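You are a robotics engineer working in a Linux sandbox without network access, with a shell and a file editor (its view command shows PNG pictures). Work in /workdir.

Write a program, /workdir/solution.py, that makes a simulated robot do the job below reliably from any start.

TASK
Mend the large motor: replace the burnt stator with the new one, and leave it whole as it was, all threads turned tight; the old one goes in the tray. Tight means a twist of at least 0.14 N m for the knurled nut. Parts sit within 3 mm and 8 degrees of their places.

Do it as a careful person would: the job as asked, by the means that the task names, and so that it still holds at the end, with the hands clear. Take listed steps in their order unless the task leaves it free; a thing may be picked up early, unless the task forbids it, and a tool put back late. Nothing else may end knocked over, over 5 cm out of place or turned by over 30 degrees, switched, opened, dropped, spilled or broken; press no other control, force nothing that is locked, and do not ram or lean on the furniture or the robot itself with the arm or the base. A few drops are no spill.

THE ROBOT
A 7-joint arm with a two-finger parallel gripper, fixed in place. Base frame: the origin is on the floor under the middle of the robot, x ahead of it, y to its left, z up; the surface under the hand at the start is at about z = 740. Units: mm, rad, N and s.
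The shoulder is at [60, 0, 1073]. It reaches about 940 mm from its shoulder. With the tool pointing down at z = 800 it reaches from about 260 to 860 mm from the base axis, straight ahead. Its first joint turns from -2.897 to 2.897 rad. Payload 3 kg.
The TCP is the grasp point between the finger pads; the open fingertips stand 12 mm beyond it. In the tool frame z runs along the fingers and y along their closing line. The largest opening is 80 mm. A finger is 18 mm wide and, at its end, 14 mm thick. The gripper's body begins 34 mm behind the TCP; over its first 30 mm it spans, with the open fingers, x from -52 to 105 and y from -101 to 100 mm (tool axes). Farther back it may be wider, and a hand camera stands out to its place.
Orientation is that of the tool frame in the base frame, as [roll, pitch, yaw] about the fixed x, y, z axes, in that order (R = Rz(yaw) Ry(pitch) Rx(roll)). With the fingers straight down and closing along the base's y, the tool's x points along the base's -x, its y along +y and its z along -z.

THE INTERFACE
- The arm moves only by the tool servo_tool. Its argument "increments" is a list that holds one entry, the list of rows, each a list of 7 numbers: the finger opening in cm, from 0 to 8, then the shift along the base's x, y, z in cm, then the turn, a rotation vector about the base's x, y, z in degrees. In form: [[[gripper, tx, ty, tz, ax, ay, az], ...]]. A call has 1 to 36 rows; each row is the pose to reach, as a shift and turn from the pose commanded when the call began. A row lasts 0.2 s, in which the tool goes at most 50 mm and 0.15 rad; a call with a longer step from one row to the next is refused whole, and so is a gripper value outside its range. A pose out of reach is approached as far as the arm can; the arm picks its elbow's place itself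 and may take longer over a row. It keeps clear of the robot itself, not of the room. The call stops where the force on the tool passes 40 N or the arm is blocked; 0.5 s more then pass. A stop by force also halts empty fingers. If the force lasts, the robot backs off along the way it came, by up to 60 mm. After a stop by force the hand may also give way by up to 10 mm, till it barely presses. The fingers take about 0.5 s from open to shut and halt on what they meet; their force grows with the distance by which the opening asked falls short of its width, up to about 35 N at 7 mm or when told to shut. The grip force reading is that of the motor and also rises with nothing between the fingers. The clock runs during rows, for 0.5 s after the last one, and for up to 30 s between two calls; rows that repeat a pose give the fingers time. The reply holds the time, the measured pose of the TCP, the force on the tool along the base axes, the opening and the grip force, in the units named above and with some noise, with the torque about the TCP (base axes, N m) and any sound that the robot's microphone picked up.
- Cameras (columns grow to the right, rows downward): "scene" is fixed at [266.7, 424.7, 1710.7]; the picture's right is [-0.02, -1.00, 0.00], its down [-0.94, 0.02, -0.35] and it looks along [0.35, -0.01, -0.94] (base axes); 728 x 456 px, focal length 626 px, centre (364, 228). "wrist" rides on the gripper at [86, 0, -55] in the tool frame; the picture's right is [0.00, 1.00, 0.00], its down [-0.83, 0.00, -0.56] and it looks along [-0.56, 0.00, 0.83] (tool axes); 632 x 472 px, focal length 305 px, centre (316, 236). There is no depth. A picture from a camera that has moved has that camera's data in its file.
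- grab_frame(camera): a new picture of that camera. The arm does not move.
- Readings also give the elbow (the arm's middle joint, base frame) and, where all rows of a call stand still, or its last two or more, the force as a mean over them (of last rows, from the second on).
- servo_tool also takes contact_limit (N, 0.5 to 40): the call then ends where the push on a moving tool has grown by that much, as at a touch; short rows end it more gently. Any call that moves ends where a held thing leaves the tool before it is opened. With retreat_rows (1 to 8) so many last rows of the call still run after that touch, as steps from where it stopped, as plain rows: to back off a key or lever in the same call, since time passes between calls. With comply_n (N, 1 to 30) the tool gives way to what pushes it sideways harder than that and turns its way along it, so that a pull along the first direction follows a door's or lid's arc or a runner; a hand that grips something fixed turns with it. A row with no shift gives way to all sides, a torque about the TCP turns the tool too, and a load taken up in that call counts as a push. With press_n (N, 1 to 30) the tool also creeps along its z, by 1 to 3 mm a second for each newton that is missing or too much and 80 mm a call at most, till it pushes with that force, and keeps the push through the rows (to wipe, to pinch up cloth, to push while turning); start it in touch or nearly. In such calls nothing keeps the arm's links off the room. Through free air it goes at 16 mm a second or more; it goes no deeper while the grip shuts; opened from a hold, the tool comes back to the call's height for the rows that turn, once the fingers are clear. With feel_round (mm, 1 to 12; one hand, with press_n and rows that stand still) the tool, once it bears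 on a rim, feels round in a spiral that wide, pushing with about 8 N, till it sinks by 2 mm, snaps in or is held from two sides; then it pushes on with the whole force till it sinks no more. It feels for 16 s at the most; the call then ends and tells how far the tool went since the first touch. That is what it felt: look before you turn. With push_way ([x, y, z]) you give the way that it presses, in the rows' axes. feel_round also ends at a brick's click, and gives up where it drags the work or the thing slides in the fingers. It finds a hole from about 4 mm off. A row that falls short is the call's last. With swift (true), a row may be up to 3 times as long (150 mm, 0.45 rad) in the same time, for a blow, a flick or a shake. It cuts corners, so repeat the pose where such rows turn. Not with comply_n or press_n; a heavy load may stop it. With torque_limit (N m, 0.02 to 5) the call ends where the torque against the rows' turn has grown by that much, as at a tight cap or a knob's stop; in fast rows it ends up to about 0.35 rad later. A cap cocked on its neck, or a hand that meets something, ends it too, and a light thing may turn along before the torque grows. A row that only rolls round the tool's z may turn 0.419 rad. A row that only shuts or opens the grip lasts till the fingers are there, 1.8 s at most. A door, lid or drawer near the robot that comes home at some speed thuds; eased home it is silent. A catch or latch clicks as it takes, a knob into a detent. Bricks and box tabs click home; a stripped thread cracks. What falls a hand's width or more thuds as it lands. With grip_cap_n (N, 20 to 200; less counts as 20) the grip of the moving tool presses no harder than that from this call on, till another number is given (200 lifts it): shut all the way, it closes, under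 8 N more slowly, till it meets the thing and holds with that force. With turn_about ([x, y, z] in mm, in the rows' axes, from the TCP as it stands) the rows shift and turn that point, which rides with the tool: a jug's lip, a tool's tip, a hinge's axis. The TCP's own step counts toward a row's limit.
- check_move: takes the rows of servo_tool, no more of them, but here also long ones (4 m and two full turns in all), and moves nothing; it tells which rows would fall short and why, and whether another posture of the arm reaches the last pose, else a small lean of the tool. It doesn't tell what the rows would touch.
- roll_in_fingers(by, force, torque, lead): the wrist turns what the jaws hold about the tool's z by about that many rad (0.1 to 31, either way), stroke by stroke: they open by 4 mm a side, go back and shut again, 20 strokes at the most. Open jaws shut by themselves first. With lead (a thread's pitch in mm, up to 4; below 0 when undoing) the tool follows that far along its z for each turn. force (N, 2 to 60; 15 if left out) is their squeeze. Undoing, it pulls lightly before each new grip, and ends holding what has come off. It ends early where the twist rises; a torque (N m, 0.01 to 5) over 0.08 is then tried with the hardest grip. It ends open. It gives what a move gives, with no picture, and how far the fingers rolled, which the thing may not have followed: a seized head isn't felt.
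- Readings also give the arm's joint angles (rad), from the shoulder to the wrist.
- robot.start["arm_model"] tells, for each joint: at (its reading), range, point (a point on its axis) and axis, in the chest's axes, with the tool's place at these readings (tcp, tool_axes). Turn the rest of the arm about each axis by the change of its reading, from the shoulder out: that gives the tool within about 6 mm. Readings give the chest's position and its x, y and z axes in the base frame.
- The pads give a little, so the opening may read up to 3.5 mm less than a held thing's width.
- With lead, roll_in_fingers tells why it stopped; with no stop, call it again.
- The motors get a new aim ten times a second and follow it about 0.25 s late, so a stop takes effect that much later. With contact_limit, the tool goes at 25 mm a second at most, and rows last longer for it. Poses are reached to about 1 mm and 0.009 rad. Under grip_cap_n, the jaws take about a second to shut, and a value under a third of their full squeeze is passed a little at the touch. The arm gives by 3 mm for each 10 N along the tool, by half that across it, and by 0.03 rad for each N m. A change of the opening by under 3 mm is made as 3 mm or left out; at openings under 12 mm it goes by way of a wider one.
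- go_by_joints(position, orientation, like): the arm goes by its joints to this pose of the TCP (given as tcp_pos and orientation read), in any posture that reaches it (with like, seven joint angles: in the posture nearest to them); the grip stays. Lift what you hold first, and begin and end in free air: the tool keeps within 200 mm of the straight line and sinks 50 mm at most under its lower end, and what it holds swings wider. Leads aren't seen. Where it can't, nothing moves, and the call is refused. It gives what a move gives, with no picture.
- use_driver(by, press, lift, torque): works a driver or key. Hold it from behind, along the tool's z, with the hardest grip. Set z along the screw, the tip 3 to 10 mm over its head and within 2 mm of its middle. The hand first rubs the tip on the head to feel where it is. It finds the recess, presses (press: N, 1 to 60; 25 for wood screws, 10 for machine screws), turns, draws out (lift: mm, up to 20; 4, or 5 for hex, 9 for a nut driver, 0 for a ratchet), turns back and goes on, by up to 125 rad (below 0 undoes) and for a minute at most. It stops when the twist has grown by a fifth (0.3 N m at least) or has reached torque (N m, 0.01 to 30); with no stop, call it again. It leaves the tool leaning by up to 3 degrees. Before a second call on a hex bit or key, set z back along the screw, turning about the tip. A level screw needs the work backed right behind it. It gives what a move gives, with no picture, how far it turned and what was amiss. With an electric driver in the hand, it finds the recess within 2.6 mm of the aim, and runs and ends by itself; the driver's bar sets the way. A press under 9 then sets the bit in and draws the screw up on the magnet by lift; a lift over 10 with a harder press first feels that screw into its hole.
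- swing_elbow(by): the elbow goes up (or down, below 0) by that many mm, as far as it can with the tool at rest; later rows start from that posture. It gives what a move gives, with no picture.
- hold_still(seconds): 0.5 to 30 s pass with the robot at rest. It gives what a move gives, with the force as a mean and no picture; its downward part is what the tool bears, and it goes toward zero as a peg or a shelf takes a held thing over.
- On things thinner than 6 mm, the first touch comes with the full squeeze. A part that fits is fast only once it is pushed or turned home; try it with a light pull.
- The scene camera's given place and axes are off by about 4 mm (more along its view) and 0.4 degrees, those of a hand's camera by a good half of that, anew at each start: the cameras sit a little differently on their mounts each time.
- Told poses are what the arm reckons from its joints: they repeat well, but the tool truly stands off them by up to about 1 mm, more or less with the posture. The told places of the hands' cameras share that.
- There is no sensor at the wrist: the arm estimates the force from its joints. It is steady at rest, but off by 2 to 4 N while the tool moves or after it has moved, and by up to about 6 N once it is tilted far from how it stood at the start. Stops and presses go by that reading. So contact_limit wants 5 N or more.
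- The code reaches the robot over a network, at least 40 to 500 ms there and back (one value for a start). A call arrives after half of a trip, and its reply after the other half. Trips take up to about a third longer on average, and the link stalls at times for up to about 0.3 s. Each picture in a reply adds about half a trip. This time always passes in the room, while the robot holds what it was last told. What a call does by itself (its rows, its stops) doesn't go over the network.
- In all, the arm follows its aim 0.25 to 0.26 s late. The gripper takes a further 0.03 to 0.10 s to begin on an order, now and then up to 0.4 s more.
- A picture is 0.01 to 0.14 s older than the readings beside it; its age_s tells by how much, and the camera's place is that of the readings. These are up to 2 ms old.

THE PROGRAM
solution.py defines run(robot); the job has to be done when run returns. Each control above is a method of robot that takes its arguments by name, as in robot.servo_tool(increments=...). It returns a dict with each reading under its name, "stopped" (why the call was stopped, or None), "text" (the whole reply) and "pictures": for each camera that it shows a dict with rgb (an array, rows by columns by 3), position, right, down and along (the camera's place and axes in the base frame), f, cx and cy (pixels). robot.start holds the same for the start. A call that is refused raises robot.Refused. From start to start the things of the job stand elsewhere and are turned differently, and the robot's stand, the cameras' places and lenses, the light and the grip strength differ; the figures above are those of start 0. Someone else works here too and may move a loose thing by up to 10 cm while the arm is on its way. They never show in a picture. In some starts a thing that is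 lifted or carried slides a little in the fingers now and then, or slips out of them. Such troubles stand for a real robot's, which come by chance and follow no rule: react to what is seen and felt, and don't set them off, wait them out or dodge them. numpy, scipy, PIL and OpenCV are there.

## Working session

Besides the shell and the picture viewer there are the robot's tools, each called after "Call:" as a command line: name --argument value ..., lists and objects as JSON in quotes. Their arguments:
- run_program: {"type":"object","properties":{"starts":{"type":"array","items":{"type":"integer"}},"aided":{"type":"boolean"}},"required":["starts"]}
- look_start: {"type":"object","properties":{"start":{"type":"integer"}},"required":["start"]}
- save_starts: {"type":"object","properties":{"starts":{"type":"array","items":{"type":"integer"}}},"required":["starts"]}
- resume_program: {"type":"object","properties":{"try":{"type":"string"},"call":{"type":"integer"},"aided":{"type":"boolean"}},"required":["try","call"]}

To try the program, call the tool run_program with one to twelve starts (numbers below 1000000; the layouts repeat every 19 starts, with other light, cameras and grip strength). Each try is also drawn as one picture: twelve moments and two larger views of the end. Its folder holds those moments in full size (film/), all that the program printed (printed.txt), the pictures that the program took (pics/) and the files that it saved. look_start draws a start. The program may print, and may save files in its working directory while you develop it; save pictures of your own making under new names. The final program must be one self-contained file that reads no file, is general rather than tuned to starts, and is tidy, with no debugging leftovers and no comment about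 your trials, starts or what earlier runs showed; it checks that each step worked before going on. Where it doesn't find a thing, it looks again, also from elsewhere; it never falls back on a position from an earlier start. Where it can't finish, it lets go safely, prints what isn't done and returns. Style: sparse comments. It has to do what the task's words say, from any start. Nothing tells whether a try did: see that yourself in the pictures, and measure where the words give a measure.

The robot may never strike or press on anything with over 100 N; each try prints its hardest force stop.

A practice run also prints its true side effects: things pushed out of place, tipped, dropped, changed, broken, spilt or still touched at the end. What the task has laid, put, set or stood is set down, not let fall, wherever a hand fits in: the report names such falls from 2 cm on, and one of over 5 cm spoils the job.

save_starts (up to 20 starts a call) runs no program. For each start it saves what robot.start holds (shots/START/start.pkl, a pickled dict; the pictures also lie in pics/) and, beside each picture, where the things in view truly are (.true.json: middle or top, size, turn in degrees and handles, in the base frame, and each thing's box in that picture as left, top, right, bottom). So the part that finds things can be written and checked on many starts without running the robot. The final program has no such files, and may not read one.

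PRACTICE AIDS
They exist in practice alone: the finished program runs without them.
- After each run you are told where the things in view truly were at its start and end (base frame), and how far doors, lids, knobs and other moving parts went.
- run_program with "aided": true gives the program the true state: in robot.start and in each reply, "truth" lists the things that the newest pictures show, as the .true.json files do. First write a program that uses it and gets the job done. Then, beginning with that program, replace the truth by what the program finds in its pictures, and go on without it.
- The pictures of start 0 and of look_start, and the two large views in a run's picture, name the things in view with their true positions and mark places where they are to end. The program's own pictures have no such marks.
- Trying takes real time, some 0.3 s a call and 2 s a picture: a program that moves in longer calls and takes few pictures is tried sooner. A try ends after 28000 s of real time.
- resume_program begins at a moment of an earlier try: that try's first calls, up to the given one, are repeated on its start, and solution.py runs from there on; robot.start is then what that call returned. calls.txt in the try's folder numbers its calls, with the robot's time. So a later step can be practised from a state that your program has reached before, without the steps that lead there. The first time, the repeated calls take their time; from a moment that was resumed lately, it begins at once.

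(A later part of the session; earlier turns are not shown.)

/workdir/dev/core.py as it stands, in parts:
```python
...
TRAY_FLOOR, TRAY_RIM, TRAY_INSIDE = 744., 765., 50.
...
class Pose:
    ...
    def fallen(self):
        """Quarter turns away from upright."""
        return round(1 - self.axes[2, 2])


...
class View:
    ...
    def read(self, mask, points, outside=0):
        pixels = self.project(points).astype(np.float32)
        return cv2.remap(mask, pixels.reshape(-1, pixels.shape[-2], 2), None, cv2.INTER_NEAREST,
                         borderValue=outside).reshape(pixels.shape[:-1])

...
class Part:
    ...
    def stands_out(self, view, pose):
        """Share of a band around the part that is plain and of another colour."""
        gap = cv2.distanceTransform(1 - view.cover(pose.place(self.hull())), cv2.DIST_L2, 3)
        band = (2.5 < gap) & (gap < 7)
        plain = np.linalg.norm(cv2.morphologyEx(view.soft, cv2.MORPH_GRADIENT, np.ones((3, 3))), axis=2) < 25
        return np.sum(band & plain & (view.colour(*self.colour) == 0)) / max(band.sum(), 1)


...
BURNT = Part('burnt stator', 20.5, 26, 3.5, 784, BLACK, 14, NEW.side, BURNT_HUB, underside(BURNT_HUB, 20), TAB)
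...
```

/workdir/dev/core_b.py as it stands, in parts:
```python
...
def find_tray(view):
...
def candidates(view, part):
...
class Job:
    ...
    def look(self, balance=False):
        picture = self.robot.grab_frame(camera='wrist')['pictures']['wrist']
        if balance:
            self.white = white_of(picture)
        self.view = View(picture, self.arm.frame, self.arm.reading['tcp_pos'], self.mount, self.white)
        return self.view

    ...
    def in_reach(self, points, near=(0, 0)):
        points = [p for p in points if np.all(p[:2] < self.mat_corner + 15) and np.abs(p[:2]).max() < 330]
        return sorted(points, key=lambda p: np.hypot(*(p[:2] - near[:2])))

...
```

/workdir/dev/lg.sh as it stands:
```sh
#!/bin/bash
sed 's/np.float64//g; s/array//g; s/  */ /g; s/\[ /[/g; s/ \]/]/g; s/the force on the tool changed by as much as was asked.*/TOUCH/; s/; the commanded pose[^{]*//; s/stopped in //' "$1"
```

```bash
cd /workdir && sed -n 1,480p dev/core_b.py
```

```text
# ---------------------------------------------------------------- arm

SHOULDER, NEAREST, STRETCH, WRIST_OUT, WRIST_BACK = (60, 0, 1073), 330, 719, 88, 207


class Arm:
    def __init__(self, robot):
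        self.robot, self.reading, self.frame, self.opening = robot, robot.start, Pose(), 80.
        self.aim = self.tool

    @property
    def tool(self):
        axes = Rotation.from_euler('xyz', self.reading['orientation']).as_matrix()
        return self.frame.inverse() @ Pose(self.reading['tcp_pos'], axes)

    def reframe(self, pose):
        self.frame, self.aim = self.frame @ pose, pose.inverse() @ self.aim

    def rows(self, steps):
        rows = []
        for pose, opening in steps:
            shift = self.frame.axes @ (pose.at - self.aim.at)
            spin = self.frame.axes @ Rotation.from_matrix(pose.axes @ self.aim.axes.T).as_rotvec()
            rows.append([float(x) for x in (opening / 10, *shift / 10, *np.degrees(spin))])
        return rows

    def send(self, steps, **limits):
        """Run (pose, opening) steps; tells whether they were cut short."""
        for first in range(0, len(steps), 36):
            batch = steps[first:first + 36]
            self.reading = self.robot.servo_tool(increments=[self.rows(batch)], **limits)
            self.aim, self.opening = batch[-1]
            if self.reading['stopped'] or 'out of reach' in self.reading['text'] or 'press_n' in limits:
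                self.aim = self.tool
                return True
        return False

    def go(self, pose, opening=None, gently=False):
        opening = self.opening if opening is None else opening
        step = 25 if gently or opening == 0 else 40
        for _ in range(2):
            if self.send([(p, opening) for p in between(self.aim, pose, step) + [pose]]):
                raise Mishap(f"the arm stopped on its way ({self.reading['stopped'] or 'out of reach'})")
            if np.abs(self.tool.at - pose.at).max() < 1.2:
                return
            self.aim = self.tool

    def probe(self, pose, step=3., force=6):
        """Move slowly till something is touched; tells whether it was."""
        return self.send([(p, self.opening) for p in between(self.aim, pose, step) + [pose]], contact_limit=force)

    def feel_down(self, width):
        self.send([(self.aim, self.opening)] * 3, press_n=8, feel_round=width)

    def grip(self, opening):
        self.send([(self.aim, opening)] * 3)

    def holds(self, part):
        return self.opening == 0 and -4 < self.reading['grip_width'] - 2 * part.radius < 2

    def tuck_elbow(self):
        """Take a posture that keeps the elbow a little to the left, away from the wall."""
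        at, like = self.reading['tcp_pos'], list(self.reading['joint angles'])
        like[0], like[2], like[4] = np.arctan2(at[1] - SHOULDER[1], at[0] - SHOULDER[0]) + .3, -.3, 0.
        self.reading = self.robot.go_by_joints(position=at, orientation=self.reading['orientation'], like=like)
        self.aim = self.tool

    def free_elbow(self):
        """An elbow that has swung out towards the wall is raised."""
        if self.frame.inverse().place(self.reading['elbow'])[0] > 10:
            self.reading = self.robot.swing_elbow(by=300)
            self.aim = self.tool

    def lean_to(self, pose):
        """Leaning the hand swings the elbow, so it is done in stages."""
        for stage in between(self.aim, pose, 100, swing=.3):
            self.go(stage)
            self.free_elbow()

    def overreach(self, tool):
        """How much nearer the shoulder this pose should be for the arm not to be stretched out."""
        x, y, z = (self.frame @ tool).inverse().place(SHOULDER)
        return max(np.hypot(np.hypot(x, y) - WRIST_OUT, z + WRIST_BACK) - STRETCH + 8, 0)

    def outward(self, point):
        """From the shoulder to this point, seen from above."""
        return (point - self.frame.inverse().place(SHOULDER)) * [1, 1, 0]

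    def in_range(self, tool):
        """The nearest pose where the arm is neither stretched out nor folded up."""
        out = self.outward(tool.at)
        return Pose(tool.at + unit(out) * (max(NEAREST - np.linalg.norm(out), 0) - 1.1 * self.overreach(tool)), tool.axes)


def between(a, b, step, swing=.13):
    """Evenly spaced poses from a to b; the hand never turns through its back side."""
    yaw = yaw_of(b) - yaw_of(a)
    lean = Rotation.from_matrix(about_z(-yaw) @ b.axes @ a.axes.T).as_rotvec()
    count = int(max(np.linalg.norm(b.at - a.at) / step, np.hypot(yaw, np.linalg.norm(lean)) / swing)) + 1
    return [Pose(a.at + t * (b.at - a.at), about_z(t * yaw) @ turn(t * lean) @ a.axes)
            for t in np.arange(1, count + 1) / count]


# ---------------------------------------------------------------- finding things

def floor_grid(z=TABLE):
    x, y = np.meshgrid(np.arange(-340., 340, 2), np.arange(-340., 280, 2))
    return np.stack([x, y, np.full_like(x, z)], -1)


def cell(point):
    grid = floor_grid()
    return tuple(np.clip((point - grid[0, 0])[1::-1] // 2, 0, np.array(grid.shape[:2]) - 1).astype(int))


def clear_spot(taken, near, room, limits):
    """The place nearest to `near` that has so much room around it; x and y stay under their limits."""
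    grid = floor_grid()
    lack = np.maximum(room - 2 * cv2.distanceTransform(1 - taken, cv2.DIST_L2, 5), 0)
    cost = np.linalg.norm(grid[..., :2] - near, axis=2) + 20 * lack
    cost[np.any(grid[..., :2] > limits, 2)] = np.inf
    return grid[np.unravel_index(np.argmin(cost), cost.shape)]


def find_motor_top(view):
    """The blue nut that has a green bell under it and the mat around it."""
    green, mat = view.colour(*GREEN), view.colour(*MAT)
    best, found = .7, None
    for x, y, _ in view.blobs(view.colour(*BLUE), NUT.seat - 3, 250, 1800):
        bell = view.read(green, np.stack([ring((x, y, z), 22, ANY)[:, :3] for z in (780, 790, 800)])).mean()
        around = view.read(mat, np.stack([ring((x, y, TABLE), r, ANY)[:, :3] for r in (65, 75, 90)])).mean()
        if bell > .3 and bell + around > best:
            best, found = bell + around, np.array([x, y, 0])
    return found


def find_posts(view, motor):
    """Heading of the yellow posts that flank the stator's tab."""
    points = np.stack([ring((0, 0, POST_TOP), r, ANY, 180)[:, :3] for r in range(26, 42)])
    hits = points[view.read(view.colour(*YELLOW), motor + points) > 0]
    return np.arctan2(*hits.mean(0)[1::-1]) if len(hits) > 30 else None


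def find_tray(view):
    red = cv2.morphologyEx(view.colour(*RED), cv2.MORPH_OPEN, np.ones((3, 3)))
    mask = view.read(red, floor_grid(TRAY_RIM)) & view.read(red, floor_grid(TABLE + 2))
    contours, _ = cv2.findContours(mask, cv2.RETR_EXTERNAL, cv2.CHAIN_APPROX_SIMPLE)
    for contour in sorted(contours, key=cv2.contourArea, reverse=True)[:3]:
        middle, size, angle = cv2.minAreaRect(contour * 2)
        if 95 < min(size) and max(size) < 125:
            return Pose((*(floor_grid()[0, 0, :2] + middle), TRAY_FLOOR), about_z(np.radians(angle)))
    return None


def candidates(view, part):
    area = np.pi * part.radius ** 2
    if part is BURNT:
        return view.blobs(view.colour(*BLACK), STATOR_REST - 8, .5 * area, 3 * area)
    if part is NEW:
        return view.blobs(view.colour(*COPPER), STATOR_REST, .2 * area, 1.6 * area)
    if part is BEARING:
        return view.blobs(view.colour(RED[0], (.25, 1)), TABLE + part.height, .05 * area, 1.2 * area)
    return view.blobs(view.colour(*part.colour), TABLE + part.height / 2, .5 * area, 4 * area)


def best_shift(view, edges, pose, reach):
    steps = np.arange(-reach, reach + 1, 2)
    return max((Pose(pose.at + (x, y, 0), pose.axes) for x in steps for y in steps),
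               key=lambda p: edge_score(view, placed(edges, p), 2))


def fit_standing(view, part, point, floor):
    if part in STATORS:
        top = floor + STATOR_REST - TABLE
        hub = best_shift(view, part.face, Pose((*point[:2], top)), 10)
        (x, y), _ = fit([view], lambda p, _: placed(part.face, Pose((*p, top))), hub.at[:2], (4, 4), (7, 4, 2))
        guess = max((lying_stator(x, y, a, top) for a in np.radians(range(0, 360, 3))),
                    key=lambda p: edge_score(view, placed(TAB, p), 1.5) + edge_score(view, part.edges(p, view)))
        pose, agreement = part.fit(view, guess, (2, 2, .3, .015, .015, .1), (3, 2, 1.5))
        agreement *= edge_score(view, placed(TAB, pose)) > .4
    else:
        guess = Pose((*point[:2], floor + part.height), about_z(-np.pi / 2))
        guess = best_shift(view, part.outline(guess, view), guess, .55 * part.radius)
        pose, agreement = part.fit(view, guess, (4, 4, .01, 1e-4, 1e-4, 1e-4))
    return pose, agreement * (part.shows(view, pose) > .4)


def fit_fallen(view, part, point, floor):
    rests = [(part.radius, about_z(a) @ turn([0, np.pi / 2, 0])) for a in np.radians(range(0, 360, 15))]
    if part not in (SLEEVE, BEARING):
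        rests.append((-part.middle[2], FLIP))
    fits = []
    for height, axes in rests:
        guess = Pose(view.onto(view.project(point), floor + height), axes) @ Pose(-part.middle)
        guess = best_shift(view, part.outline(guess, view), guess, .55 * part.radius)
        fits.append(part.fit(view, guess, (4, 4, .3, 1e-4, 1e-4, .2), (4, 3, 2, 1.5)))
    pose, agreement = max(fits, key=lambda found: found[1])
    if part in STATORS:
        ends = [Pose(), Pose(2 * part.middle, FLIP)] if pose.fallen() == 1 else [Pose()]
        body = view.cover(pose.place(part.hull() * [1, 1, .75]))
        dark = cv2.GaussianBlur(np.float32(view.colour(*BLACK[:2], (0, .3)) > body), (0, 0), 2)
        pose = max((pose @ end @ Pose(axes=about_z(a)) for end in ends for a in np.radians(range(0, 360, 5))),
                   key=lambda p: view.read(dark, p.place(TAB_POINTS)).sum())
    return pose, agreement


def fit_loose(view, part, point, floor):
    """Pose of a part that rests near this point, whichever way up, or None."""
    (standing, agreement), (fallen, rival) = (way(view, part, point, floor) for way in (fit_standing, fit_fallen))
    if agreement > max(.6, rival - .1, .82 - .3 * part.stands_out(view, standing)):
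        return standing
    alone = part.stands_out(view, fallen)
    return fallen if rival > (1.65 - alone if fallen.fallen() == 1 else 1 - .3 * alone) else None


def fit_on_shaft(view, part):
    """Pose of a part that sits on the shaft at any height, or None."""
    poses = [seated(part).at_height(z) for z in np.arange(part.seat - 3, SHAFT_TOP + part.height + 1, .5)]
    guess = max(poses, key=lambda p: edge_score(view, part.edges(p, view)) * (.3 + part.shows(view, p)))
    pose, agreement = part.fit(view, guess, (.1, .1, 1, 1e-4, 1e-4, .03), (2, 1.5))
    return pose if agreement > .25 and part.shows(view, pose) > .45 else None


def find_slide(view, part, tool, held):
    """How a held part has moved from where it was gripped."""
    slides = [tool @ Pose((x, 0, z), turn([0, a, 0])) @ held
              for x in (-3, 0, 3) for z in (0, 2, 4, 6, 8, 10) for a in (-.3, -.15, 0, .15, .3)]
    guess = max(slides, key=lambda p: edge_score(view, part.edges(p, view), 2))
    (still, agreement), (slid, rival) = (part.fit(view, p, (1, 1, 2, .03, .03, .03)) for p in (tool @ held, guess))
    return (tool @ held).inverse() @ (slid if rival > agreement + .1 else still)


def on_shaft(pose, within=3):
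    return pose is not None and np.hypot(*pose.at[:2]) < within


# ---------------------------------------------------------------- the job

TRAVEL = 850.
OVERVIEW = hand(-20, -130, 1000)
FRONT_VIEW = hand(-130, -240, 1000)
OUTLOOKS = (OVERVIEW, FRONT_VIEW, hand(-110, -40, 980), hand(70, -40, 980))
STROKE, LEAD = 2 * np.pi / 3, PITCH / 3
TWIST, YAWS = 2.1, np.radians(range(-120, 121, 10))
# The gripper's body as boxes in the tool frame: least x, most x, half width in y, distance behind the TCP.
BODY = np.array([(-20, 20, 101, 34), (-32, 32, 75, 44), (-52, 105, 34, 42)])
FINGERTIP, LEAFLET_SLOPE = 12, .3
HOVER, PAD = Pose((0, 0, -36)), Pose((0, 0, 8))
# How far the hand can lean, with its camera up and down, while the pads are this close to the table.
LEANS, PAD_CLEAR = np.radians([48, -32]), 11


def leaning(pad, lean=0.):
    """The hand's pose when it leans about its closing line through `pad`."""
    return pad @ Pose(axes=turn([0, lean, 0])) @ PAD.inverse()


def holds_for(part, pose):
    """Possible poses of the hand in the part's frame, each with whether it is fit for mounting the part."""
    if not pose.fallen():
        angles = np.radians(range(-180, 180, 30 if part in STATORS else 15))
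        square = [Pose(part.grip * UP, about_z(a) @ FLIP) for a in angles]
        level = pose.inverse() @ pose.upright().lifted(-3.5 if part in STATORS else 2)
        return ([(hold, abs(a) < TWIST) for hold, a in zip(square, angles)]
                + [(leaning(level @ hold @ PAD, lean), False) for hold in square for lean in (0, -.26, .26)])
    on_side = pose.fallen() == 1
    above = max(3.5, FINGERTIP + 2.5 - (part.radius if on_side else -part.middle[2]))
    at = pose.place(part.middle * (.7 if on_side else 1)) + above * UP
    x, y, _ = pose.axes @ rising_side(pose.fallen())
    return [(pose.inverse() @ Pose(at, about_z(np.arctan2(y, x) + a) @ FLIP), False)
            for a in np.radians(range(0, 360, 180 if on_side or part in STATORS else 15))]


def rising_side(quarters):
    """What goes up when a fallen part is turned: its top if it lies on its side, else a stator's tab."""
    return UP if quarters == 1 else np.array([1., 0., 0.])


def carry_height(part):
    """Clear of the shaft, even if the part has slid down to the fingertips."""
    return max(TRAVEL, SHAFT_TOP + 16 + part.height)


class Job:
    def __init__(self, robot):
        self.robot, self.arm = robot, Arm(robot)
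        wrist = robot.start['pictures']['wrist']
        self.white = white_of(wrist)
        self.mount = np.r_[0, 0, 0, camera_axes(wrist) @ (np.array(wrist['position']) - robot.start['tcp_pos'])]
        self.place = {part: seated(part) for part in (NUT, BEARING, BELL, SLEEVE, BURNT)}
        self.carried = self.held = self.tray = self.clutter = self.view = None
        self.mat_corner = np.full(2, np.inf)
        self.square, self.attempt, self.bad_yaws = False, 0, []

    def look(self, balance=False):
        picture = self.robot.grab_frame(camera='wrist')['pictures']['wrist']
        if balance:
            self.white = white_of(picture)
        self.view = View(picture, self.arm.frame, self.arm.reading['tcp_pos'], self.mount, self.white)
        return self.view

    def look_from_above(self):
        picture = self.robot.grab_frame(camera='scene')['pictures']['scene']
        return View(picture, self.arm.frame, picture['position'], np.zeros(6), white_of(picture))

    def travel(self, pose, opening=None, height=TRAVEL):
        """Up, across and down; near the wall the hand draws back to where it has room to turn."""
        arm = self.arm
        if self.barred(pose):
            self.bad_yaws.append(yaw_of(pose))
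            raise Mishap('the hand has no room there')
        if np.hypot(*(pose.at - arm.aim.at)[:2]) > 12 or abs(yaw_of(pose) - yaw_of(arm.aim)) > .2:
            if arm.aim.at[2] < height - 2:
                arm.go(arm.aim.at_height(height))
            over = pose.at_height(max(pose.at[2], height))
            if any(self.barred(p) for p in between(arm.aim, over, 20)):
                arm.go(self.roomy(arm.aim))
                arm.go(self.roomy(over))
            if pose.at[2] < height - 2:
                arm.go(over, opening)
        arm.go(pose, opening)

    def regroup(self):
        self.travel(OVERVIEW)
        self.arm.tuck_elbow()

    # ---- getting to know the bench

    def find_motor(self):
        arm = self.arm
        arm.reframe(arm.frame.inverse())
        start = arm.aim
        for back, yaw in ((0, 0), (120, 0), (120, .9), (160, -.9), (200, 1.5)):
            if back:
                arm.go(Pose(start.at - back * unit(start.at * [1, 1, 0]) + 40 * UP, about_z(yaw) @ start.axes))
            motor = find_motor_top(self.look_from_above())
            if motor is None:
                motor = find_motor_top(self.look())
            if motor is not None:
                break
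        else:
            raise GiveUp('the motor was not found')
        arm.reframe(Pose(motor, about_z(np.arctan2(motor[1], motor[0]) - np.pi / 2)))
        arm.go(Pose(OVERVIEW.at, arm.aim.axes))
        self.regroup()
        for pose in (OVERVIEW, hand(0, -40, 950), hand(-30, -40, 950, -.8), hand(0, -40, 950, .8)):
            arm.go(pose)
            view = self.look(balance=pose is OVERVIEW)
            motor = find_motor_top(view)
            posts = None if motor is None else find_posts(view, motor)
            if posts is not None:
                arm.reframe(Pose(motor, about_z(posts + np.pi / 2)))
                return
        raise GiveUp('the motor was not recognised from close by')

    def calibrate(self):
        """Views of the nut and the plate's screws from several sides give the motor's pose and the camera's mount."""
        views, marks = [], []
        for z, yaw in ((910, 0), (850, 1.1), (850, -1.1), (865, 0)):
            self.arm.go(hand(0, 0, z, yaw))
            view = self.look()
            near = [p for p in view.blobs(view.colour(*BLUE), NUT.seat - 5, 400, 1800) if np.hypot(*p[:2]) < 20]
            if not near:
                raise Mishap('the nut is not in view')
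            pose, _ = NUT.fit(view, Pose((*near[0][:2], NUT.seat)), (4, 4, 4, 1e-4, 1e-4, 1e-4), (8, 5, 3, 2))
            views.append(view)
            marks.append(view.project(pose.at))
        spread = np.array([.005, .005, .005, 3, 3, 5])

        def misses(p):
            for view in views:
                view.hang(self.mount + p[:6])
            return np.r_[np.ravel([v.project(np.r_[p[6:], NUT.seat]) - m for v, m in zip(views, marks)]) / .3, p[:6] / spread]

        def shape(p, view):
            view.hang(self.mount + p[:6])
            motor = Pose((*p[6:8], 0), about_z(p[8]))
            return np.vstack([NUT.edges(motor.lifted(NUT.seat), view), placed(SCREWS, motor)])

        rough = least_squares(misses, np.zeros(8), x_scale=np.r_[spread, 1, 1]).x
        heading = max(np.radians(np.arange(-15, 15, .5)),
                      key=lambda a: sum(edge_score(v, shape(np.r_[rough, a], v), 2) for v in views))
        x, agreement = fit(views, shape, np.r_[rough, heading], np.r_[2 * spread, 5, 5, .05], (5, 4, 2.5, 1.5, 1.5))
        if agreement < .6:
            raise Mishap('the views of the motor do not agree')
        self.mount = self.mount + x[:6]
        self.arm.reframe(Pose((*x[6:8], 0), about_z(x[8])))

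    def survey(self):
        self.travel(OVERVIEW)
        view, grid = self.look(), floor_grid()
        self.clutter = view.read(view.clutter(), grid, outside=1)
        mat = cv2.morphologyEx(view.read(view.colour(*MAT), grid), cv2.MORPH_OPEN, np.ones((9, 9)))
        _, labels, stats, _ = cv2.connectedComponentsWithStats(mat)
        if len(stats) < 2:
            raise Mishap('the mat is not in view')
        self.mat_corner = np.percentile(grid[labels == 1 + np.argmax(stats[1:, cv2.CC_STAT_AREA])][:, :2], 99.5, axis=0)
        self.tray = find_tray(view)
        points = [p for p in self.in_reach(candidates(view, NEW)) if np.hypot(*p[:2]) > 50]
        if points:
            self.place[NEW] = Pose(max(points, key=lambda p: fit_standing(view, NEW, p, TABLE)[1]))

    def in_reach(self, points, near=(0, 0)):
        points = [p for p in points if np.all(p[:2] < self.mat_corner + 15) and np.abs(p[:2]).max() < 330]
        return sorted(points, key=lambda p: np.hypot(*(p[:2] - near[:2])))

    def in_tray(self, point):
        return self.tray is not None and np.abs(self.tray.inverse().place(point)[:2]).max() < TRAY_INSIDE

    def seen_in_tray(self, part):
        return any(self.in_tray(point) for point in candidates(self.look(), part))

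    def floor(self, point):
        return TRAY_FLOOR if self.in_tray(point) else PLATE_TOP if np.abs(point[:2]).max() < 42 else TABLE

    def check_shaft(self, part):
        self.travel(hand(0, 0, TRAVEL))
        return fit_on_shaft(self.look(), part)

    def inspect(self, part, point):
        """A close look, from another side at each attempt."""
        tool = hand(*point[:2], 875 if part in STATORS else TRAVEL, (0, .9, -.9)[self.attempt % 3]) @ Pose((25, 0, 0))
        self.travel(self.arm.in_range(self.roomy(tool)))
        view = self.look()
        near = [p for p in self.in_reach(candidates(view, part), point) if np.hypot(*(p - point)[:2]) < 130]
        for guess in near[:4] + [np.r_[point[:2], TABLE + part.radius]]:
            pose = fit_loose(view, part, guess, self.floor(guess))
            if pose is not None:
                return pose
        return None

    def search(self, part, near):
        """Patches of the part's colour are inspected; those where the bench was bare before come first."""
        tried = []
        self.regroup()
        for outlook in OUTLOOKS:
            self.travel(self.arm.in_range(outlook))
            points = [p for p in self.in_reach(candidates(self.look(), part), near)
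                      if all(np.hypot(*(p - other)[:2]) > 25 for other in tried)]
            for point in sorted(points, key=lambda p: self.clutter[cell(p)])[:3]:
                pose = self.inspect(part, point)
                if pose is not None:
                    return pose
                tried.append(point)
        return None

    def locate(self, part):
        """Look for a part where it was last, then all over the bench."""
        last = self.place.get(part)
        pose = self.check_shaft(part) if on_shaft(last, 25) else None
        if pose is None and last is not None:
            pose = self.inspect(part, last.at)
        pose = pose or self.search(part, (last or Pose()).at) or self.check_shaft(part)
        if pose is None:
            raise Mishap(f'the {part.name} was not found')
        self.place[part] = pose
        return pose

    # ---- planning

    def overhang(self, tool):
        """How far the gripper's body would come beyond the mat's far edges, where wall and leaflet stand."""
        corners = [(x, y, -back) for *xs, half, back in BODY for x in xs for y in (-half, half)]
        x, y, z = tool.place(corners).T
        return np.maximum([x.max() - 5, (y - LEAFLET_SLOPE * (z - TABLE)).max()] - self.mat_corner, 0).sum()

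    def barred(self, tool):
        return self.overhang(tool.at_height(max(tool.at[2], TRAVEL))) > 4

    def roomy(self, tool):
        return Pose(np.minimum(tool.at, [*self.mat_corner - (105, 65), np.inf]), tool.axes)

    def crowding(self, tool):
        """A cost for bringing the gripper's body near the wall, the leaflet, the shaft or a part."""
        rims = [ring(SHAFT_TOP * UP, 4, ANY)] + [ring(pose.at, part.radius, ANY) for part, pose in self.place.items()]
        x, y, depth = tool.inverse().place(np.vstack(rims)[:, :3]).T[..., None]
        least, most, half, back = BODY.T
        gap = np.max([least - x, x - most, abs(y) - half, depth + back], 0).min()
```

```bash
cd /workdir && sed -n 481,1100p dev/core_b.py
```

```text
        return self.overhang(tool) + 10 * max(8 - gap, 0) + 500 * self.barred(tool)

    def in_the_way(self, part, pose, tool):
        """Share of the room for the fingertips that other things take up."""
        r = part.radius
        points = tool.place([[(x, side * y, FINGERTIP) for x in (-10, -5, 0, 5, 10) for y in np.linspace(r + 4, r + 24, 6)]
                             for side in (-1, 1)])
        if self.in_tray(pose.at):
            return np.mean([not self.in_tray(point) for point in points.reshape(-1, 3)])
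        own = self.view.cover(pose.place(part.hull(2)))
        if part in STATORS:
            own |= self.view.cover(pose.place(TAB_POINTS * [1.1, 1.5, 1]))
        return self.view.read(self.view.clutter() & (1 - own), points).mean()

    def plan_grip(self, part, pose):
        def cost(option):
            hold, square = option
            tool = pose @ hold
            yaw = yaw_of(tool)
            effort = (4 * abs(yaw) + 400 * max(abs(yaw) - TWIST, 0) + sum(40 * (abs(yaw - bad) < .4) for bad in self.bad_yaws)
                      + (4 * abs(hold.heading()) if square else 40 + 40 * tool.tilt()))
            return effort if on_shaft(pose) else (effort + self.crowding(tool) + 150 * self.in_the_way(part, pose, tool)
                                                  + 10 * self.arm.overreach(tool @ HOVER))

        return min(holds_for(part, pose), key=cost)

    def parking_spot(self, part):
        """The nearest clear place in front of the motor."""
        grid, taken = floor_grid(), self.clutter.copy()
        for other, pose in self.place.items():
            if other is not part:
                taken[np.linalg.norm(grid[..., :2] - pose.at[:2], axis=2) < other.radius] = 1
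        return clear_spot(taken, (-20, -100), part.radius + 36, (self.mat_corner[0] - 115, -100))

    # ---- handling

    def pick(self, part):
        """Take a part; one that has fallen over is stood up first, unless it is scrap."""
        for _ in range(4):
            pose = self.locate(part)
            if on_shaft(pose) and part is NUT:
                return self.unscrew(pose)
            if self.bad_yaws and self.in_tray(pose.at):
                self.drag_to_middle(part, pose)
                continue
            hold, self.square = self.plan_grip(part, pose)
            if not pose.fallen() or part is BURNT:
                return self.grasp(part, pose, hold)
            spot = self.turning_spot(part, pose)
            self.grasp(part, pose, hold)
            self.stand_up(part, pose.fallen(), spot)
        raise Mishap(f'the {part.name} could not be brought to stand free')

    def grasp(self, part, pose, hold):
        arm, opening = self.arm, 2 * part.radius + 16
        if on_shaft(pose):
            pose = seated(part) if abs(pose.at[2] - part.seat) < 1.5 else pose
            self.travel((pose @ hold).at_height(max(SHAFT_TOP, pose.at[2]) + 18), opening)
        else:
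            hover = pose @ hold @ HOVER
            self.travel(hover.at_height(TRAVEL), opening)
            if self.crowding(pose @ hold) <= 0:
                arm.go(hover)
            else:
                self.reach_for(part, hover)
            pose = self.refine(part, pose)
        self.reach_for(part, pose @ hold)
        arm.grip(0)
        if not arm.holds(part):
            del self.place[part]
            raise Mishap(f'the {part.name} is not in the fingers')
        self.lift(part, hold)

    def reach_for(self, part, tool):
        self.arm.probe(tool, step=5)
        if np.linalg.norm(self.arm.tool.at - tool.at) > 3:
            self.bad_yaws.append(yaw_of(tool))
            raise Mishap(f'the hand did not get to the {part.name}')

    def refine(self, part, pose):
        """A last look before gripping."""
        view = self.look()
        spread = (1.5, 1.5, .3, .015, .015, .03) if part in STATORS else (2, 2, .01, 1e-4, 1e-4, 1e-4)
        seen, agreement = part.fit(view, pose, spread)
        if agreement < .5 or not pose.fallen() and part.shows(view, seen) < .4:
            self.bad_yaws.append(yaw_of(self.arm.aim))
            raise Mishap(f'the {part.name} is no longer there')
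        return seen

    def lift(self, part, hold):
        arm = self.arm
        self.carried, self.held = part, hold.inverse()
        top = arm.aim.at_height(carry_height(part))
        if not on_shaft(arm.aim):
            arm.go(top)
        elif arm.probe(top, step=5, force=15):
            raise Mishap(f'the {part.name} did not come off the shaft')
        self.check_grip(part)

    def check_grip(self, part):
        if not self.arm.holds(part):
            raise Mishap(f'the {part.name} has left the fingers')

    def carry(self, part, tool):
        """Bring the held part over this pose of the hand; returns the picture from there."""
        self.travel(tool.at_height(carry_height(part)), height=carry_height(part))
        self.check_grip(part)
        return self.look()

    def carry_to_shaft(self, part, home):
        view = self.carry(part, home)
        shift = find_slide(view, part, self.arm.tool, self.held)
        if np.hypot(*shift.at[:2]) > 2 or abs(shift.at[2]) > 3 or max(shift.tilt(), abs(shift.heading())) > .07:
            raise Mishap(f'the {part.name} has slid in the fingers')

    def release(self, part, gap=16):
        arm = self.arm
        self.check_grip(part)
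        self.place[part] = arm.tool @ self.held
        arm.grip(2 * part.radius + gap)
        self.carried = None
        arm.go(arm.aim.at_height(TRAVEL), gently=True)

    def resting(self, part, point, yaw):
        """The hand's pose that rests the held part on this point."""
        return hand(*point, yaw).lifted(self.held.place(part.hull())[:, 2].max())

    def touch_down(self, part, tool):
        """The part may have slid down in the fingers, as far as their tips."""
        slack = min(FINGERTIP - self.held.place(part.hull())[:, 2].min(), 26) + 4
        self.arm.go(tool.lifted(slack + 6))
        if not self.arm.probe(tool.lifted(-9)) or self.arm.tool.at[2] > tool.at[2] + slack:
            self.clutter[cell(tool.at)] = 1
            raise Mishap(f'the {part.name} did not come to rest where it should')

    def park(self, part):
        grid = floor_grid()
        home = seated(part) @ self.held.inverse()
        yaw = np.clip(yaw_of(home), -1.6, 1.6) if home.axes[2, 2] < -.5 else 0
        for _ in range(4):
            spot = self.parking_spot(part)
            tool = self.resting(part, spot, yaw)
            view = self.carry(part, tool)
            offset = grid - spot
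            below = (np.linalg.norm(offset, axis=2) < part.radius + 22) & (offset @ tool.axes[:, 0] > -8)
            blocked = view.read(view.clutter(), grid) & below
            if blocked.sum() < 6:
                self.touch_down(part, tool)
                self.release(part)
                return
            self.clutter |= cv2.dilate(blocked, np.ones((15, 15), np.uint8))
        raise Mishap(f'there is no room for the {part.name}')

    def scrap(self, part):
        for outlook in (None, *OUTLOOKS):
            if self.tray is None and outlook:
                self.travel(self.arm.in_range(outlook))
                self.tray = find_tray(self.look())
            if self.tray is None:
                continue
            tool = min((self.resting(part, self.tray.place((x, y, 0)), yaw)
                        for x in (-6, 0, 6) for y in (-6, 0, 6) for yaw in YAWS),
                       key=lambda t: self.crowding(t) + 10 * self.arm.overreach(t) + 4 * abs(yaw_of(t))
                       + np.hypot(*(t.at - self.tray.at)[:2]))
            before, self.tray = self.tray, find_tray(self.carry(part, tool))
            if self.tray is not None and np.linalg.norm(self.tray.at - before.at) < 6:
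                self.touch_down(part, tool)
                self.release(part, gap=8)
                if not self.seen_in_tray(part):
                    raise Mishap(f'the {part.name} is not seen in the tray')
                return
        raise Mishap('the tray was not found')

    def slide_on(self, part):
        arm, home = self.arm, seated(part) @ self.held.inverse()
        self.carry_to_shaft(part, home)
        arm.probe(home.lifted(-4), step=4)
        for width in (2, 2, 3, 4):
            if arm.tool.at[2] > home.at[2] + 1.5 and arm.holds(part):
                arm.feel_down(width)
        if abs(arm.tool.at[2] - home.at[2]) > 4.5:
            raise Mishap(f'the {part.name} did not go down to its seat')
        self.release(part)
        self.check_seated(part)

    def check_seated(self, part):
        pose = self.check_shaft(part)
        if pose is None or abs(pose.at[2] - part.seat) > 2:
            raise Mishap(f'the {part.name} is not on its seat')
        self.place[part] = seated(part)

    # ---- fallen parts

    def drag_to_middle(self, part, pose):
        """Draw a part out of the tray's corner, with the shut fingers on top of it."""
        arm, z = self.arm, pose.place(part.hull())[:, 2].max() + FINGERTIP
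        first, last = min(([hand(x, y, z, yaw) for x, y, _ in (pose.place(part.middle), self.tray.at)] for yaw in YAWS),
                          key=lambda ends: sum(self.crowding(t) + abs(yaw_of(t)) for t in ends))
        self.bad_yaws = []
        self.travel(first.at_height(TRAVEL), 0)
        if self.barred(last) or not arm.probe(first.lifted(-8), step=4):
            raise Mishap(f'the {part.name} could not be drawn clear')
        arm.send([(p, 0) for p in [arm.aim] * 5 + between(arm.aim, last.at_height(arm.aim.at[2]), 3)], press_n=6)
        arm.go(arm.aim.at_height(TRAVEL))

    def turning_spot(self, part, pose):
        """A place where the hand has room to lean."""
        self.travel(self.arm.in_range(FRONT_VIEW))
        view = self.look()
        others = view.clutter() & (1 - view.cover(pose.place(part.hull(16))))
        taken = cv2.morphologyEx(view.read(others, floor_grid(), outside=1), cv2.MORPH_OPEN, np.ones((3, 3)))
        return clear_spot(taken, (-200, -200), 120, (-100, -150))

    def stand_up(self, part, quarters, spot):
        x, y, _ = self.arm.outward(spot)
        tool = self.resting(part, spot, np.arctan2(y, x) - .5)
        self.carry(part, tool)
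        self.touch_down(part, tool)
        way = -np.sign((self.held.axes @ rising_side(quarters))[0])
        leans = LEANS if way > 0 else LEANS[::-1]
        if quarters == 2:
            depth = -part.middle[2]
            self.quarter_turn(part, tool.at_height(TABLE + max(depth, PAD_CLEAR)), *leans)
            tool = tool @ Pose((way * (.17 * part.radius - max(PAD_CLEAR - depth, 0)), 0, 0))
        self.quarter_turn(part, tool.at_height(TABLE + max(part.radius, PAD_CLEAR)), *leans)
        self.release(part, gap=12)
        self.regroup()

    def quarter_turn(self, part, pad, first, last):
        """Grip leaning one way and set down leaning the other; the part settles by the rest."""
        arm = self.arm
        arm.grip(2 * part.radius + 7)
        arm.lean_to(leaning(pad, first))
        arm.grip(0)
        self.check_grip(part)
        for lean in (first, last):
            arm.lean_to(leaning(pad.at_height(TABLE + 40), lean))
        arm.probe(leaning(pad.at_height(TABLE + 4), last), step=2)
        self.check_grip(part)

    # ---- the nut

    def stroke(self, way, swing=.36, regrip=True, **limits):
        """Turn the nut a third of a turn, up (+1) or down (-1) its thread. Returns how far the hand turned."""
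        arm, z = self.arm, self.arm.aim.at[2]
        first, last = hand(0, 0, z, -way * STROKE / 2), hand(0, 0, z + way * LEAD, way * STROKE / 2)
        if regrip:
            back = [arm.aim] * 2 + between(arm.aim, first, 40, .36) + [first]
            if arm.send([(p, 2 * NUT.radius + 10) for p in back] + [(first, 0)] * 3):
                raise Mishap('the hand was stopped at the nut')
        if not arm.holds(NUT):
            raise Mishap('the nut is not in the fingers')
        arm.send([(p, 0) for p in between(first, last, 40, swing) + [last]], **limits)
        return way * (yaw_of(arm.tool) - yaw_of(first))

    def straddle_nut(self, pose, way):
        tool = hand(0, 0, pose.at[2] + NUT.grip, -way * STROKE / 2)
        self.travel(tool.at_height(TRAVEL), 2 * NUT.radius + 10)
        if self.arm.probe(tool, step=5):
            raise Mishap('the fingers met something on the way to the nut')

    def comes_off(self):
        """A light pull tells whether the thread still holds."""
        arm, rest = self.arm, self.arm.aim
        before = arm.tool.at[2]
        arm.send([(rest.lifted(dz), 0) for dz in (1.5, 3, 3)])
        if arm.tool.at[2] - before > 1.8:
            return True
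        arm.send([(rest, 0)] * 2)
        return False

    def unscrew(self, pose):
        arm, self.square = self.arm, True
        self.straddle_nut(pose, +1)
        for _ in range(30):
            self.stroke(+1)
            if arm.aim.at[2] - NUT.grip - NUT.height > SHAFT_TOP - 5 and self.comes_off():
                self.lift(NUT, Pose(NUT.grip * UP, FLIP))
                return
        raise Mishap('the nut does not come off')

    def screw_on(self, part):
        arm, home = self.arm, hand(0, 0, NUT.seat + NUT.grip, STROKE / 2)
        self.carry_to_shaft(NUT, home)
        arm.probe(home.lifted(3), step=2)
        if arm.tool.at[2] - home.at[2] > 9.2:
            arm.feel_down(2)
        arm.send([(hand(0, 0, arm.tool.at[2] - 1, STROKE / 2), 0)] * 2)
        self.stroke(-1, regrip=False)
        if self.comes_off():
            raise Mishap('the thread did not take')
        self.release(NUT)
        tight = False
        for _ in range(4):
            pose = self.check_shaft(NUT)
            if pose is None:
                raise Mishap('the nut is not on the shaft')
            if tight and pose.at[2] < NUT.seat + .6:
                return
            tight = self.run_down(pose)
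        raise Mishap('the nut did not come tight on its seat')

    def run_down(self, pose):
        """Turn briskly till near the seat, then slowly; tight is when three strokes in a row soon meet the twist."""
        self.straddle_nut(pose, -1)
        for _ in range(int((pose.at[2] - NUT.seat) / LEAD) - 1):
            self.stroke(-1)
        stalls = 0
        for twist in (.4,) * 4 + (.3,) * 3 + (.25,) * 4:
            stalls = stalls + 1 if self.stroke(-1, swing=.08, torque_limit=twist) < .6 else 0
            if stalls == 3:
                break
        self.arm.grip(2 * NUT.radius + 16)
        self.arm.go(self.arm.aim.at_height(TRAVEL), gently=True)
        return stalls == 3

    # ---- sequence

    def persist(self, action, *args):
        self.bad_yaws = []
        for self.attempt in range(12):
            try:
                return action(*args)
            except Mishap as mishap:
                print(f'Trying again: {mishap}.')
                self.back_off()
        raise GiveUp('a step kept going wrong')

    def back_off(self):
        """Rise gently; the fingers open unless they hold a part that comes along freely."""
        arm = self.arm
        arm.aim = arm.tool
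        top = arm.aim.at_height(max(arm.aim.at[2], carry_height(BELL)))
        self.square = False
        if not self.carried or not arm.holds(self.carried) or arm.probe(top, step=5, force=15):
            if self.carried:
                self.place[self.carried], self.carried = Pose(arm.tool.at), None
            arm.grip(min(arm.reading['grip_width'] + 10, 80))
            arm.probe(top, step=5, force=20)
        arm.free_elbow()

    def take_off(self, part, deliver):
        if not self.carried:
            self.pick(part)
        deliver(part)

    def discard(self):
        """A stator that has dropped into the tray is left there if it can't be set down afresh."""
        if self.attempt > 3 and not self.carried and self.tray is not None:
            self.travel(OVERVIEW)
            if self.seen_in_tray(BURNT):
                print('The burnt stator lies in the tray as it fell.')
                return
        self.take_off(BURNT, self.scrap)

    def put_on(self, part, deliver):
        """A part that may sit askew in the fingers is set down and taken afresh."""
        for _ in range(3):
            if not self.carried:
                self.pick(part)
            if self.square:
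                return deliver(part)
            self.park(part)
        raise Mishap(f'the {part.name} could not be gripped squarely')

    def let_go(self):
        arm = self.arm
        self.back_off()
        with suppress(GiveUp):
            if self.carried:
                self.persist(self.take_off, self.carried, self.park)
        if self.carried:
            arm.probe(arm.aim.at_height(TABLE))
            self.release(self.carried)
        arm.go(arm.aim.at_height(OVERVIEW.at[2]), 80)

    def steps(self):
        yield 'find the motor', self.find_motor
        yield 'measure the motor', self.calibrate
        yield 'look over the bench', self.survey
        for part in (NUT, BEARING, BELL, SLEEVE):
            yield f'take off the {part.name}', self.take_off, part, self.park
        yield 'put the burnt stator in the tray', self.discard
        for part in (NEW, SLEEVE, BELL, BEARING):
            yield f'fit the {part.name}', self.put_on, part, self.slide_on
        yield 'screw the nut on tight', self.put_on, NUT, self.screw_on
        yield 'take the hand clear', self.travel, OVERVIEW, 80


def run(robot):
    job = Job(robot)
    steps = list(job.steps())
    for index, (_, *action) in enumerate(steps):
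        try:
            job.persist(*action)
        except (GiveUp, robot.Refused) as reason:
            print(f'Stopped, as {reason}. Not done:', '; '.join(step[0] for step in steps[index:]))
            with suppress(GiveUp, Mishap, robot.Refused):
                job.let_go()
            return
    print('The motor is mended.')
```

```bash
cd /workdir && cp dev/core_b.py dev/bak_b_031.py && python3 - <<'E'
import re
p='dev/core_b.py'; s=open(p).read()
s=s.replace("""    alone = part.stands_out(view, fallen)
    return fallen if""","""    alone = 1.2 if floor == TRAY_FLOOR and part is BURNT else part.stands_out(view, fallen)
    return fallen if""") if False else s
s=s.replace("""    alone = part.stands_out(view, fallen)
    return fallen if rival > (1.65 - alone if fallen.fallen() == 1 else 1 - .3 * alone) else None
""","""    alone = 1 if part is BURNT and floor == TRAY_FLOOR else part.stands_out(view, fallen)
    return fallen if rival > (1.65 - alone if fallen.fallen() == 1 else 1 - .35 * alone) else None
""")
s=s.replace("""        view = self.look()
        near = [p for p in self.in_reach(candidates(view, part), point)""","""        view = self.look()
        self.tray = find_tray(view) or self.tray
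        near = [p for p in self.in_reach(candidates(view, part), point)""")
open(p,'w').write(s)
E
diff dev/bak_b_031.py dev/core_b.py; cat dev/t7.py | head -50; cat dev/build.sh; cat dev/sm.sh; ls runs | tail -30
```

```text
214,215c214,215
<     alone = part.stands_out(view, fallen)
<     return fallen if rival > (1.65 - alone if fallen.fallen() == 1 else 1 - .3 * alone) else None
---
>     alone = 1 if part is BURNT and floor == TRAY_FLOOR else part.stands_out(view, fallen)
>     return fallen if rival > (1.65 - alone if fallen.fallen() == 1 else 1 - .35 * alone) else None
426a427
>         self.tray = find_tray(view) or self.tray
# all candidates of all parts in 'locate' pictures: compare with truth
from ld import *
import sys
from multiprocessing import Pool
def truth(v):
    return {t['name']:(v.F.inverse().place(t['centre']),t['tilt']) for t in v.d['truth'] or [] if t['name'] in PARTS}
def one(f):
    v=load(f); T=truth(v); out=[]
    if v.tool.at[2]>900 or v.tool.at[2]<840 or v.d['w']<5: return out
    for p in PARTS.values():
        for pt in candidates(v,p):
            if np.hypot(*(pt-v.tool.at)[:2])>135: continue
            real=p.name in T and np.hypot(*(T[p.name][0]-pt)[:2])<20
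            if real and T[p.name][0][2]>768: continue
            fl=TRAY_FLOOR if p is BURNT and real else TABLE
            (S,a),(P,b)=fit_standing(v,p,pt,fl),fit_fallen(v,p,pt,fl)
            out.append((f,p.name,real,T[p.name][1] if real else -1,round(float(a),2),round(float(b),2),P.fallen(),pt[:2].round().tolist(),(S.at,S.axes),(P.at,P.axes)))
    return out
if __name__=='__main__':
    fs=[f for f,l in pics('runs/018_*','>> locate')]
    fs=fs[1::2]+fs[::4]+glob.glob('runs/018_start9/v0[23]*.pkl')+glob.glob('runs/018_start14/v0[234]*.pkl')+[i[0] for i in list(tagged('runs/022_*'))+list(tagged('runs/023_*')) if i[2]!='upright']
    fs=sorted(set(fs)); print(len(fs),flush=True)
    with Pool(2) as P: R=[r for o in P.imap_unordered(one,fs) for r in o]
    pickle.dump(R,open('/tmp/t7.pkl','wb'))
#!/bin/bash
# build.sh [dev]
cd /workdir; cat dev/core_a.py dev/core_b.py > dev/core.py; cp dev/core.py solution.py
[ "$1" = dev ] && cat dev/wrap.py $2 >> solution.py
python3 -c "import ast;ast.parse(open('/workdir/solution.py').read())"
#!/bin/bash
# summary of runs: mishaps, stops, worst elbow
for d in "$@"; do echo "== $d $(tail -n 2 $d/printed.txt | tr '\n' ' ' | cut -c1-200) maxelb $(grep -o 'elb [-0-9]*' $d/log.txt | sort -k2 -n | tail -1)"; dev/lg.sh $d/log.txt | grep '^!!\|Error\|row [0-9]*: [^T]\|ound\b\|heard' | grep -v "torque grew\|out of reach, appro.*row 1'\|>> " | cut -c1-230 | head -${N:-12}; done
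023_start6
024_start11
024_start16
024_start4
024_start7
025_start11
025_start16
025_start4
025_start7
026_start15
026_start16
026_start3
026_start7
027_start10
027_start12
027_start15
027_start18
027_start2
027_start5
028_start2
029_start2
030_start2
031_start1
031_start13
031_start14
031_start15
031_start17
031_start18
031_start4
031_start8
```

```bash
cd /workdir && python3 - <<'E'
p='dev/core_b.py'; s=open(p).read()
s=s.replace("""    alone = 1 if part is BURNT and floor == TRAY_FLOOR else part.stands_out(view, fallen)
    return fallen if rival > (1.65 - alone if fallen.fallen() == 1 else 1 - .35 * alone) else None
""","""    alone = part.stands_out(view, fallen)
    needed = 1.65 - alone if fallen.fallen() == 1 else 1 - .3 * alone
    return fallen if rival > (.62 if part is BURNT and floor == TRAY_FLOOR else needed) else None
""")
open(p,'w').write(s)
E
dev/build.sh dev && tail -n 60 solution.py; df -h /workdir | tail -1; du -sh runs
```

```text
                T = F @ Pose(o['tcp_pos'], Rotation.from_euler('xyz', o['orientation']).as_matrix())
                extra = {k: v for k, v in o.items() if k not in KNOWN and not k.startswith('stopped')}
                L(s.n, o['clock'], name[:5], {k[:5]: v for k, v in kw.items() if k != 'increments'} or '', T.at.round(1), 'yaw %.1f tilt %.1f' % (np.degrees(yaw_of(T)), np.degrees(T.tilt())), 'F', (np.array(o['ft_force']) @ j.arm.frame.axes).round(1), 'Tz', o['torque'][2], 'w', o['grip_width'], 'elb %.0f' % F.place(o['elbow'])[0], (o['stopped'] or '')[:110], extra or '')
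            else: L(s.n, name, o['text'])
            if name == 'swing_elbow' and not hasattr(Spy, 'said'): Spy.said = 1; L('TEXT', repr(o['text']))
            return o
        return call
KNOWN = {'stopped', 'text', 'clock', 'tcp_pos', 'orientation', 'ft_force', 'mean force', 'torque', 'grip_width', 'grasp_force', 'joint angles', 'elbow', 'chest position', 'chest axes', 'truth', 'pictures', "joints allow a turn about the tool's z of", 'stops so far'}
SPY = None
def true_of(part):
    t = SPY.truth.get(part.name)
    if not t: return ''
    F = SPY.job.arm.frame
    return 'true c', F.inverse().place(t['centre']).round(1), 'yaw', round(np.degrees(wrap(np.radians(t['yaw']) - F.heading()))), 'tilt', t['tilt']
def desc(p): return p and (p.at.round(2), 'hd %.1f tilt %.1f' % (np.degrees(p.heading()), np.degrees(p.tilt())))
_fit = Part.fit
def _pfit(self, view, pose, spread, *a):
    p, ag = _fit(self, view, pose, spread, *a)
    if not (pose.fallen() and a): L('    fit', self.name, *desc(p), 'moved', (p.at - pose.at).round(1), 'agree %.2f shows %.2f' % (ag, self.shows(view, p)), *true_of(self))
    return p, ag
Part.fit = _pfit
def spy_on(name):
    f = getattr(Job, name)
    def g(self, *a, **k):
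        L('>>', name, *[x.name if isinstance(x, Part) else desc(x) if isinstance(x, Pose) else '' for x in a])
        try: r = f(self, *a, **k)
        except Mishap as m: L('!!', name, m); raise
        if name == 'stroke': L('    turned %.3f' % r, *true_of(NUT))
        if name == 'calibrate': L('    mount', np.degrees(self.mount[:3]), self.mount[3:], 'motor', self.arm.frame.at, np.degrees(self.arm.frame.heading()), *true_of(NUT))
        if name == 'survey': L('    mat', self.mat_corner, 'tray', desc(self.tray), 'new', desc(self.place.get(NEW)), *true_of(NEW))
        if name == 'plan_grip': L('    plan', 'square', r[1], 'tool yaw %.0f tilt %.0f' % (np.degrees(yaw_of(a[1] @ r[0])), np.degrees((a[1] @ r[0]).tilt())), 'crowd %.0f' % self.crowding(a[1] @ r[0]))
        if name == 'inspect': L('    found', desc(r), r and r.fallen(), *true_of(a[0]))
        if name in ("stand_up", "quarter_turn", "drag_to_middle"): L('    now', *true_of(a[0]))
        if name == 'back_off': L('    after', *[(p.name[:8], *true_of(p)[1:]) for p in (NUT, BEARING, BELL, SLEEVE, NEW, BURNT)])
        return r
    setattr(Job, name, g)
for _n in 'find_motor calibrate survey locate pick plan_grip park scrap slide_on screw_on unscrew stroke carry_to_shaft check_seated back_off stand_up search inspect quarter_turn drag_to_middle'.split(): spy_on(_n)
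_slide = find_slide
def find_slide(*a):
    r = _slide(*a); L('    slide', a[1].name, *desc(r)); return r
_run, _init = run, Job.__init__
def _jinit(self, robot): _init(self, robot); robot.job = self
Job.__init__ = _jinit
def run(robot):
    global SPY
    SPY = Spy(robot)
    try: _run(SPY)
    except Exception: L(traceback.format_exc()); print(traceback.format_exc()[-600:])
    print('clock', SPY.job.arm.reading['clock'])
def restore(robot, folder, pic):
    global SPY
    SPY = Spy(robot); d = pickle.load(open(f'/workdir/runs/{folder}/v{pic:03d}.pkl', 'rb'))
    if 'wrist' not in (robot.start.get('pictures') or {}): SPY.start = dict(robot.start, pictures=robot.grab_frame(camera='wrist')['pictures'])
    j = Job(SPY); j.arm.reframe(Pose(*d['frame'])); j.mount, j.white = d['mount'], d['white']
    return j
def guarded(f):
    def run(robot):
        try: f(robot)
        except Exception: L(traceback.format_exc()); print(traceback.format_exc()[-600:])
    return run
/dev/vda        252G  4.1G   78G   5% /
2.6G	runs
```

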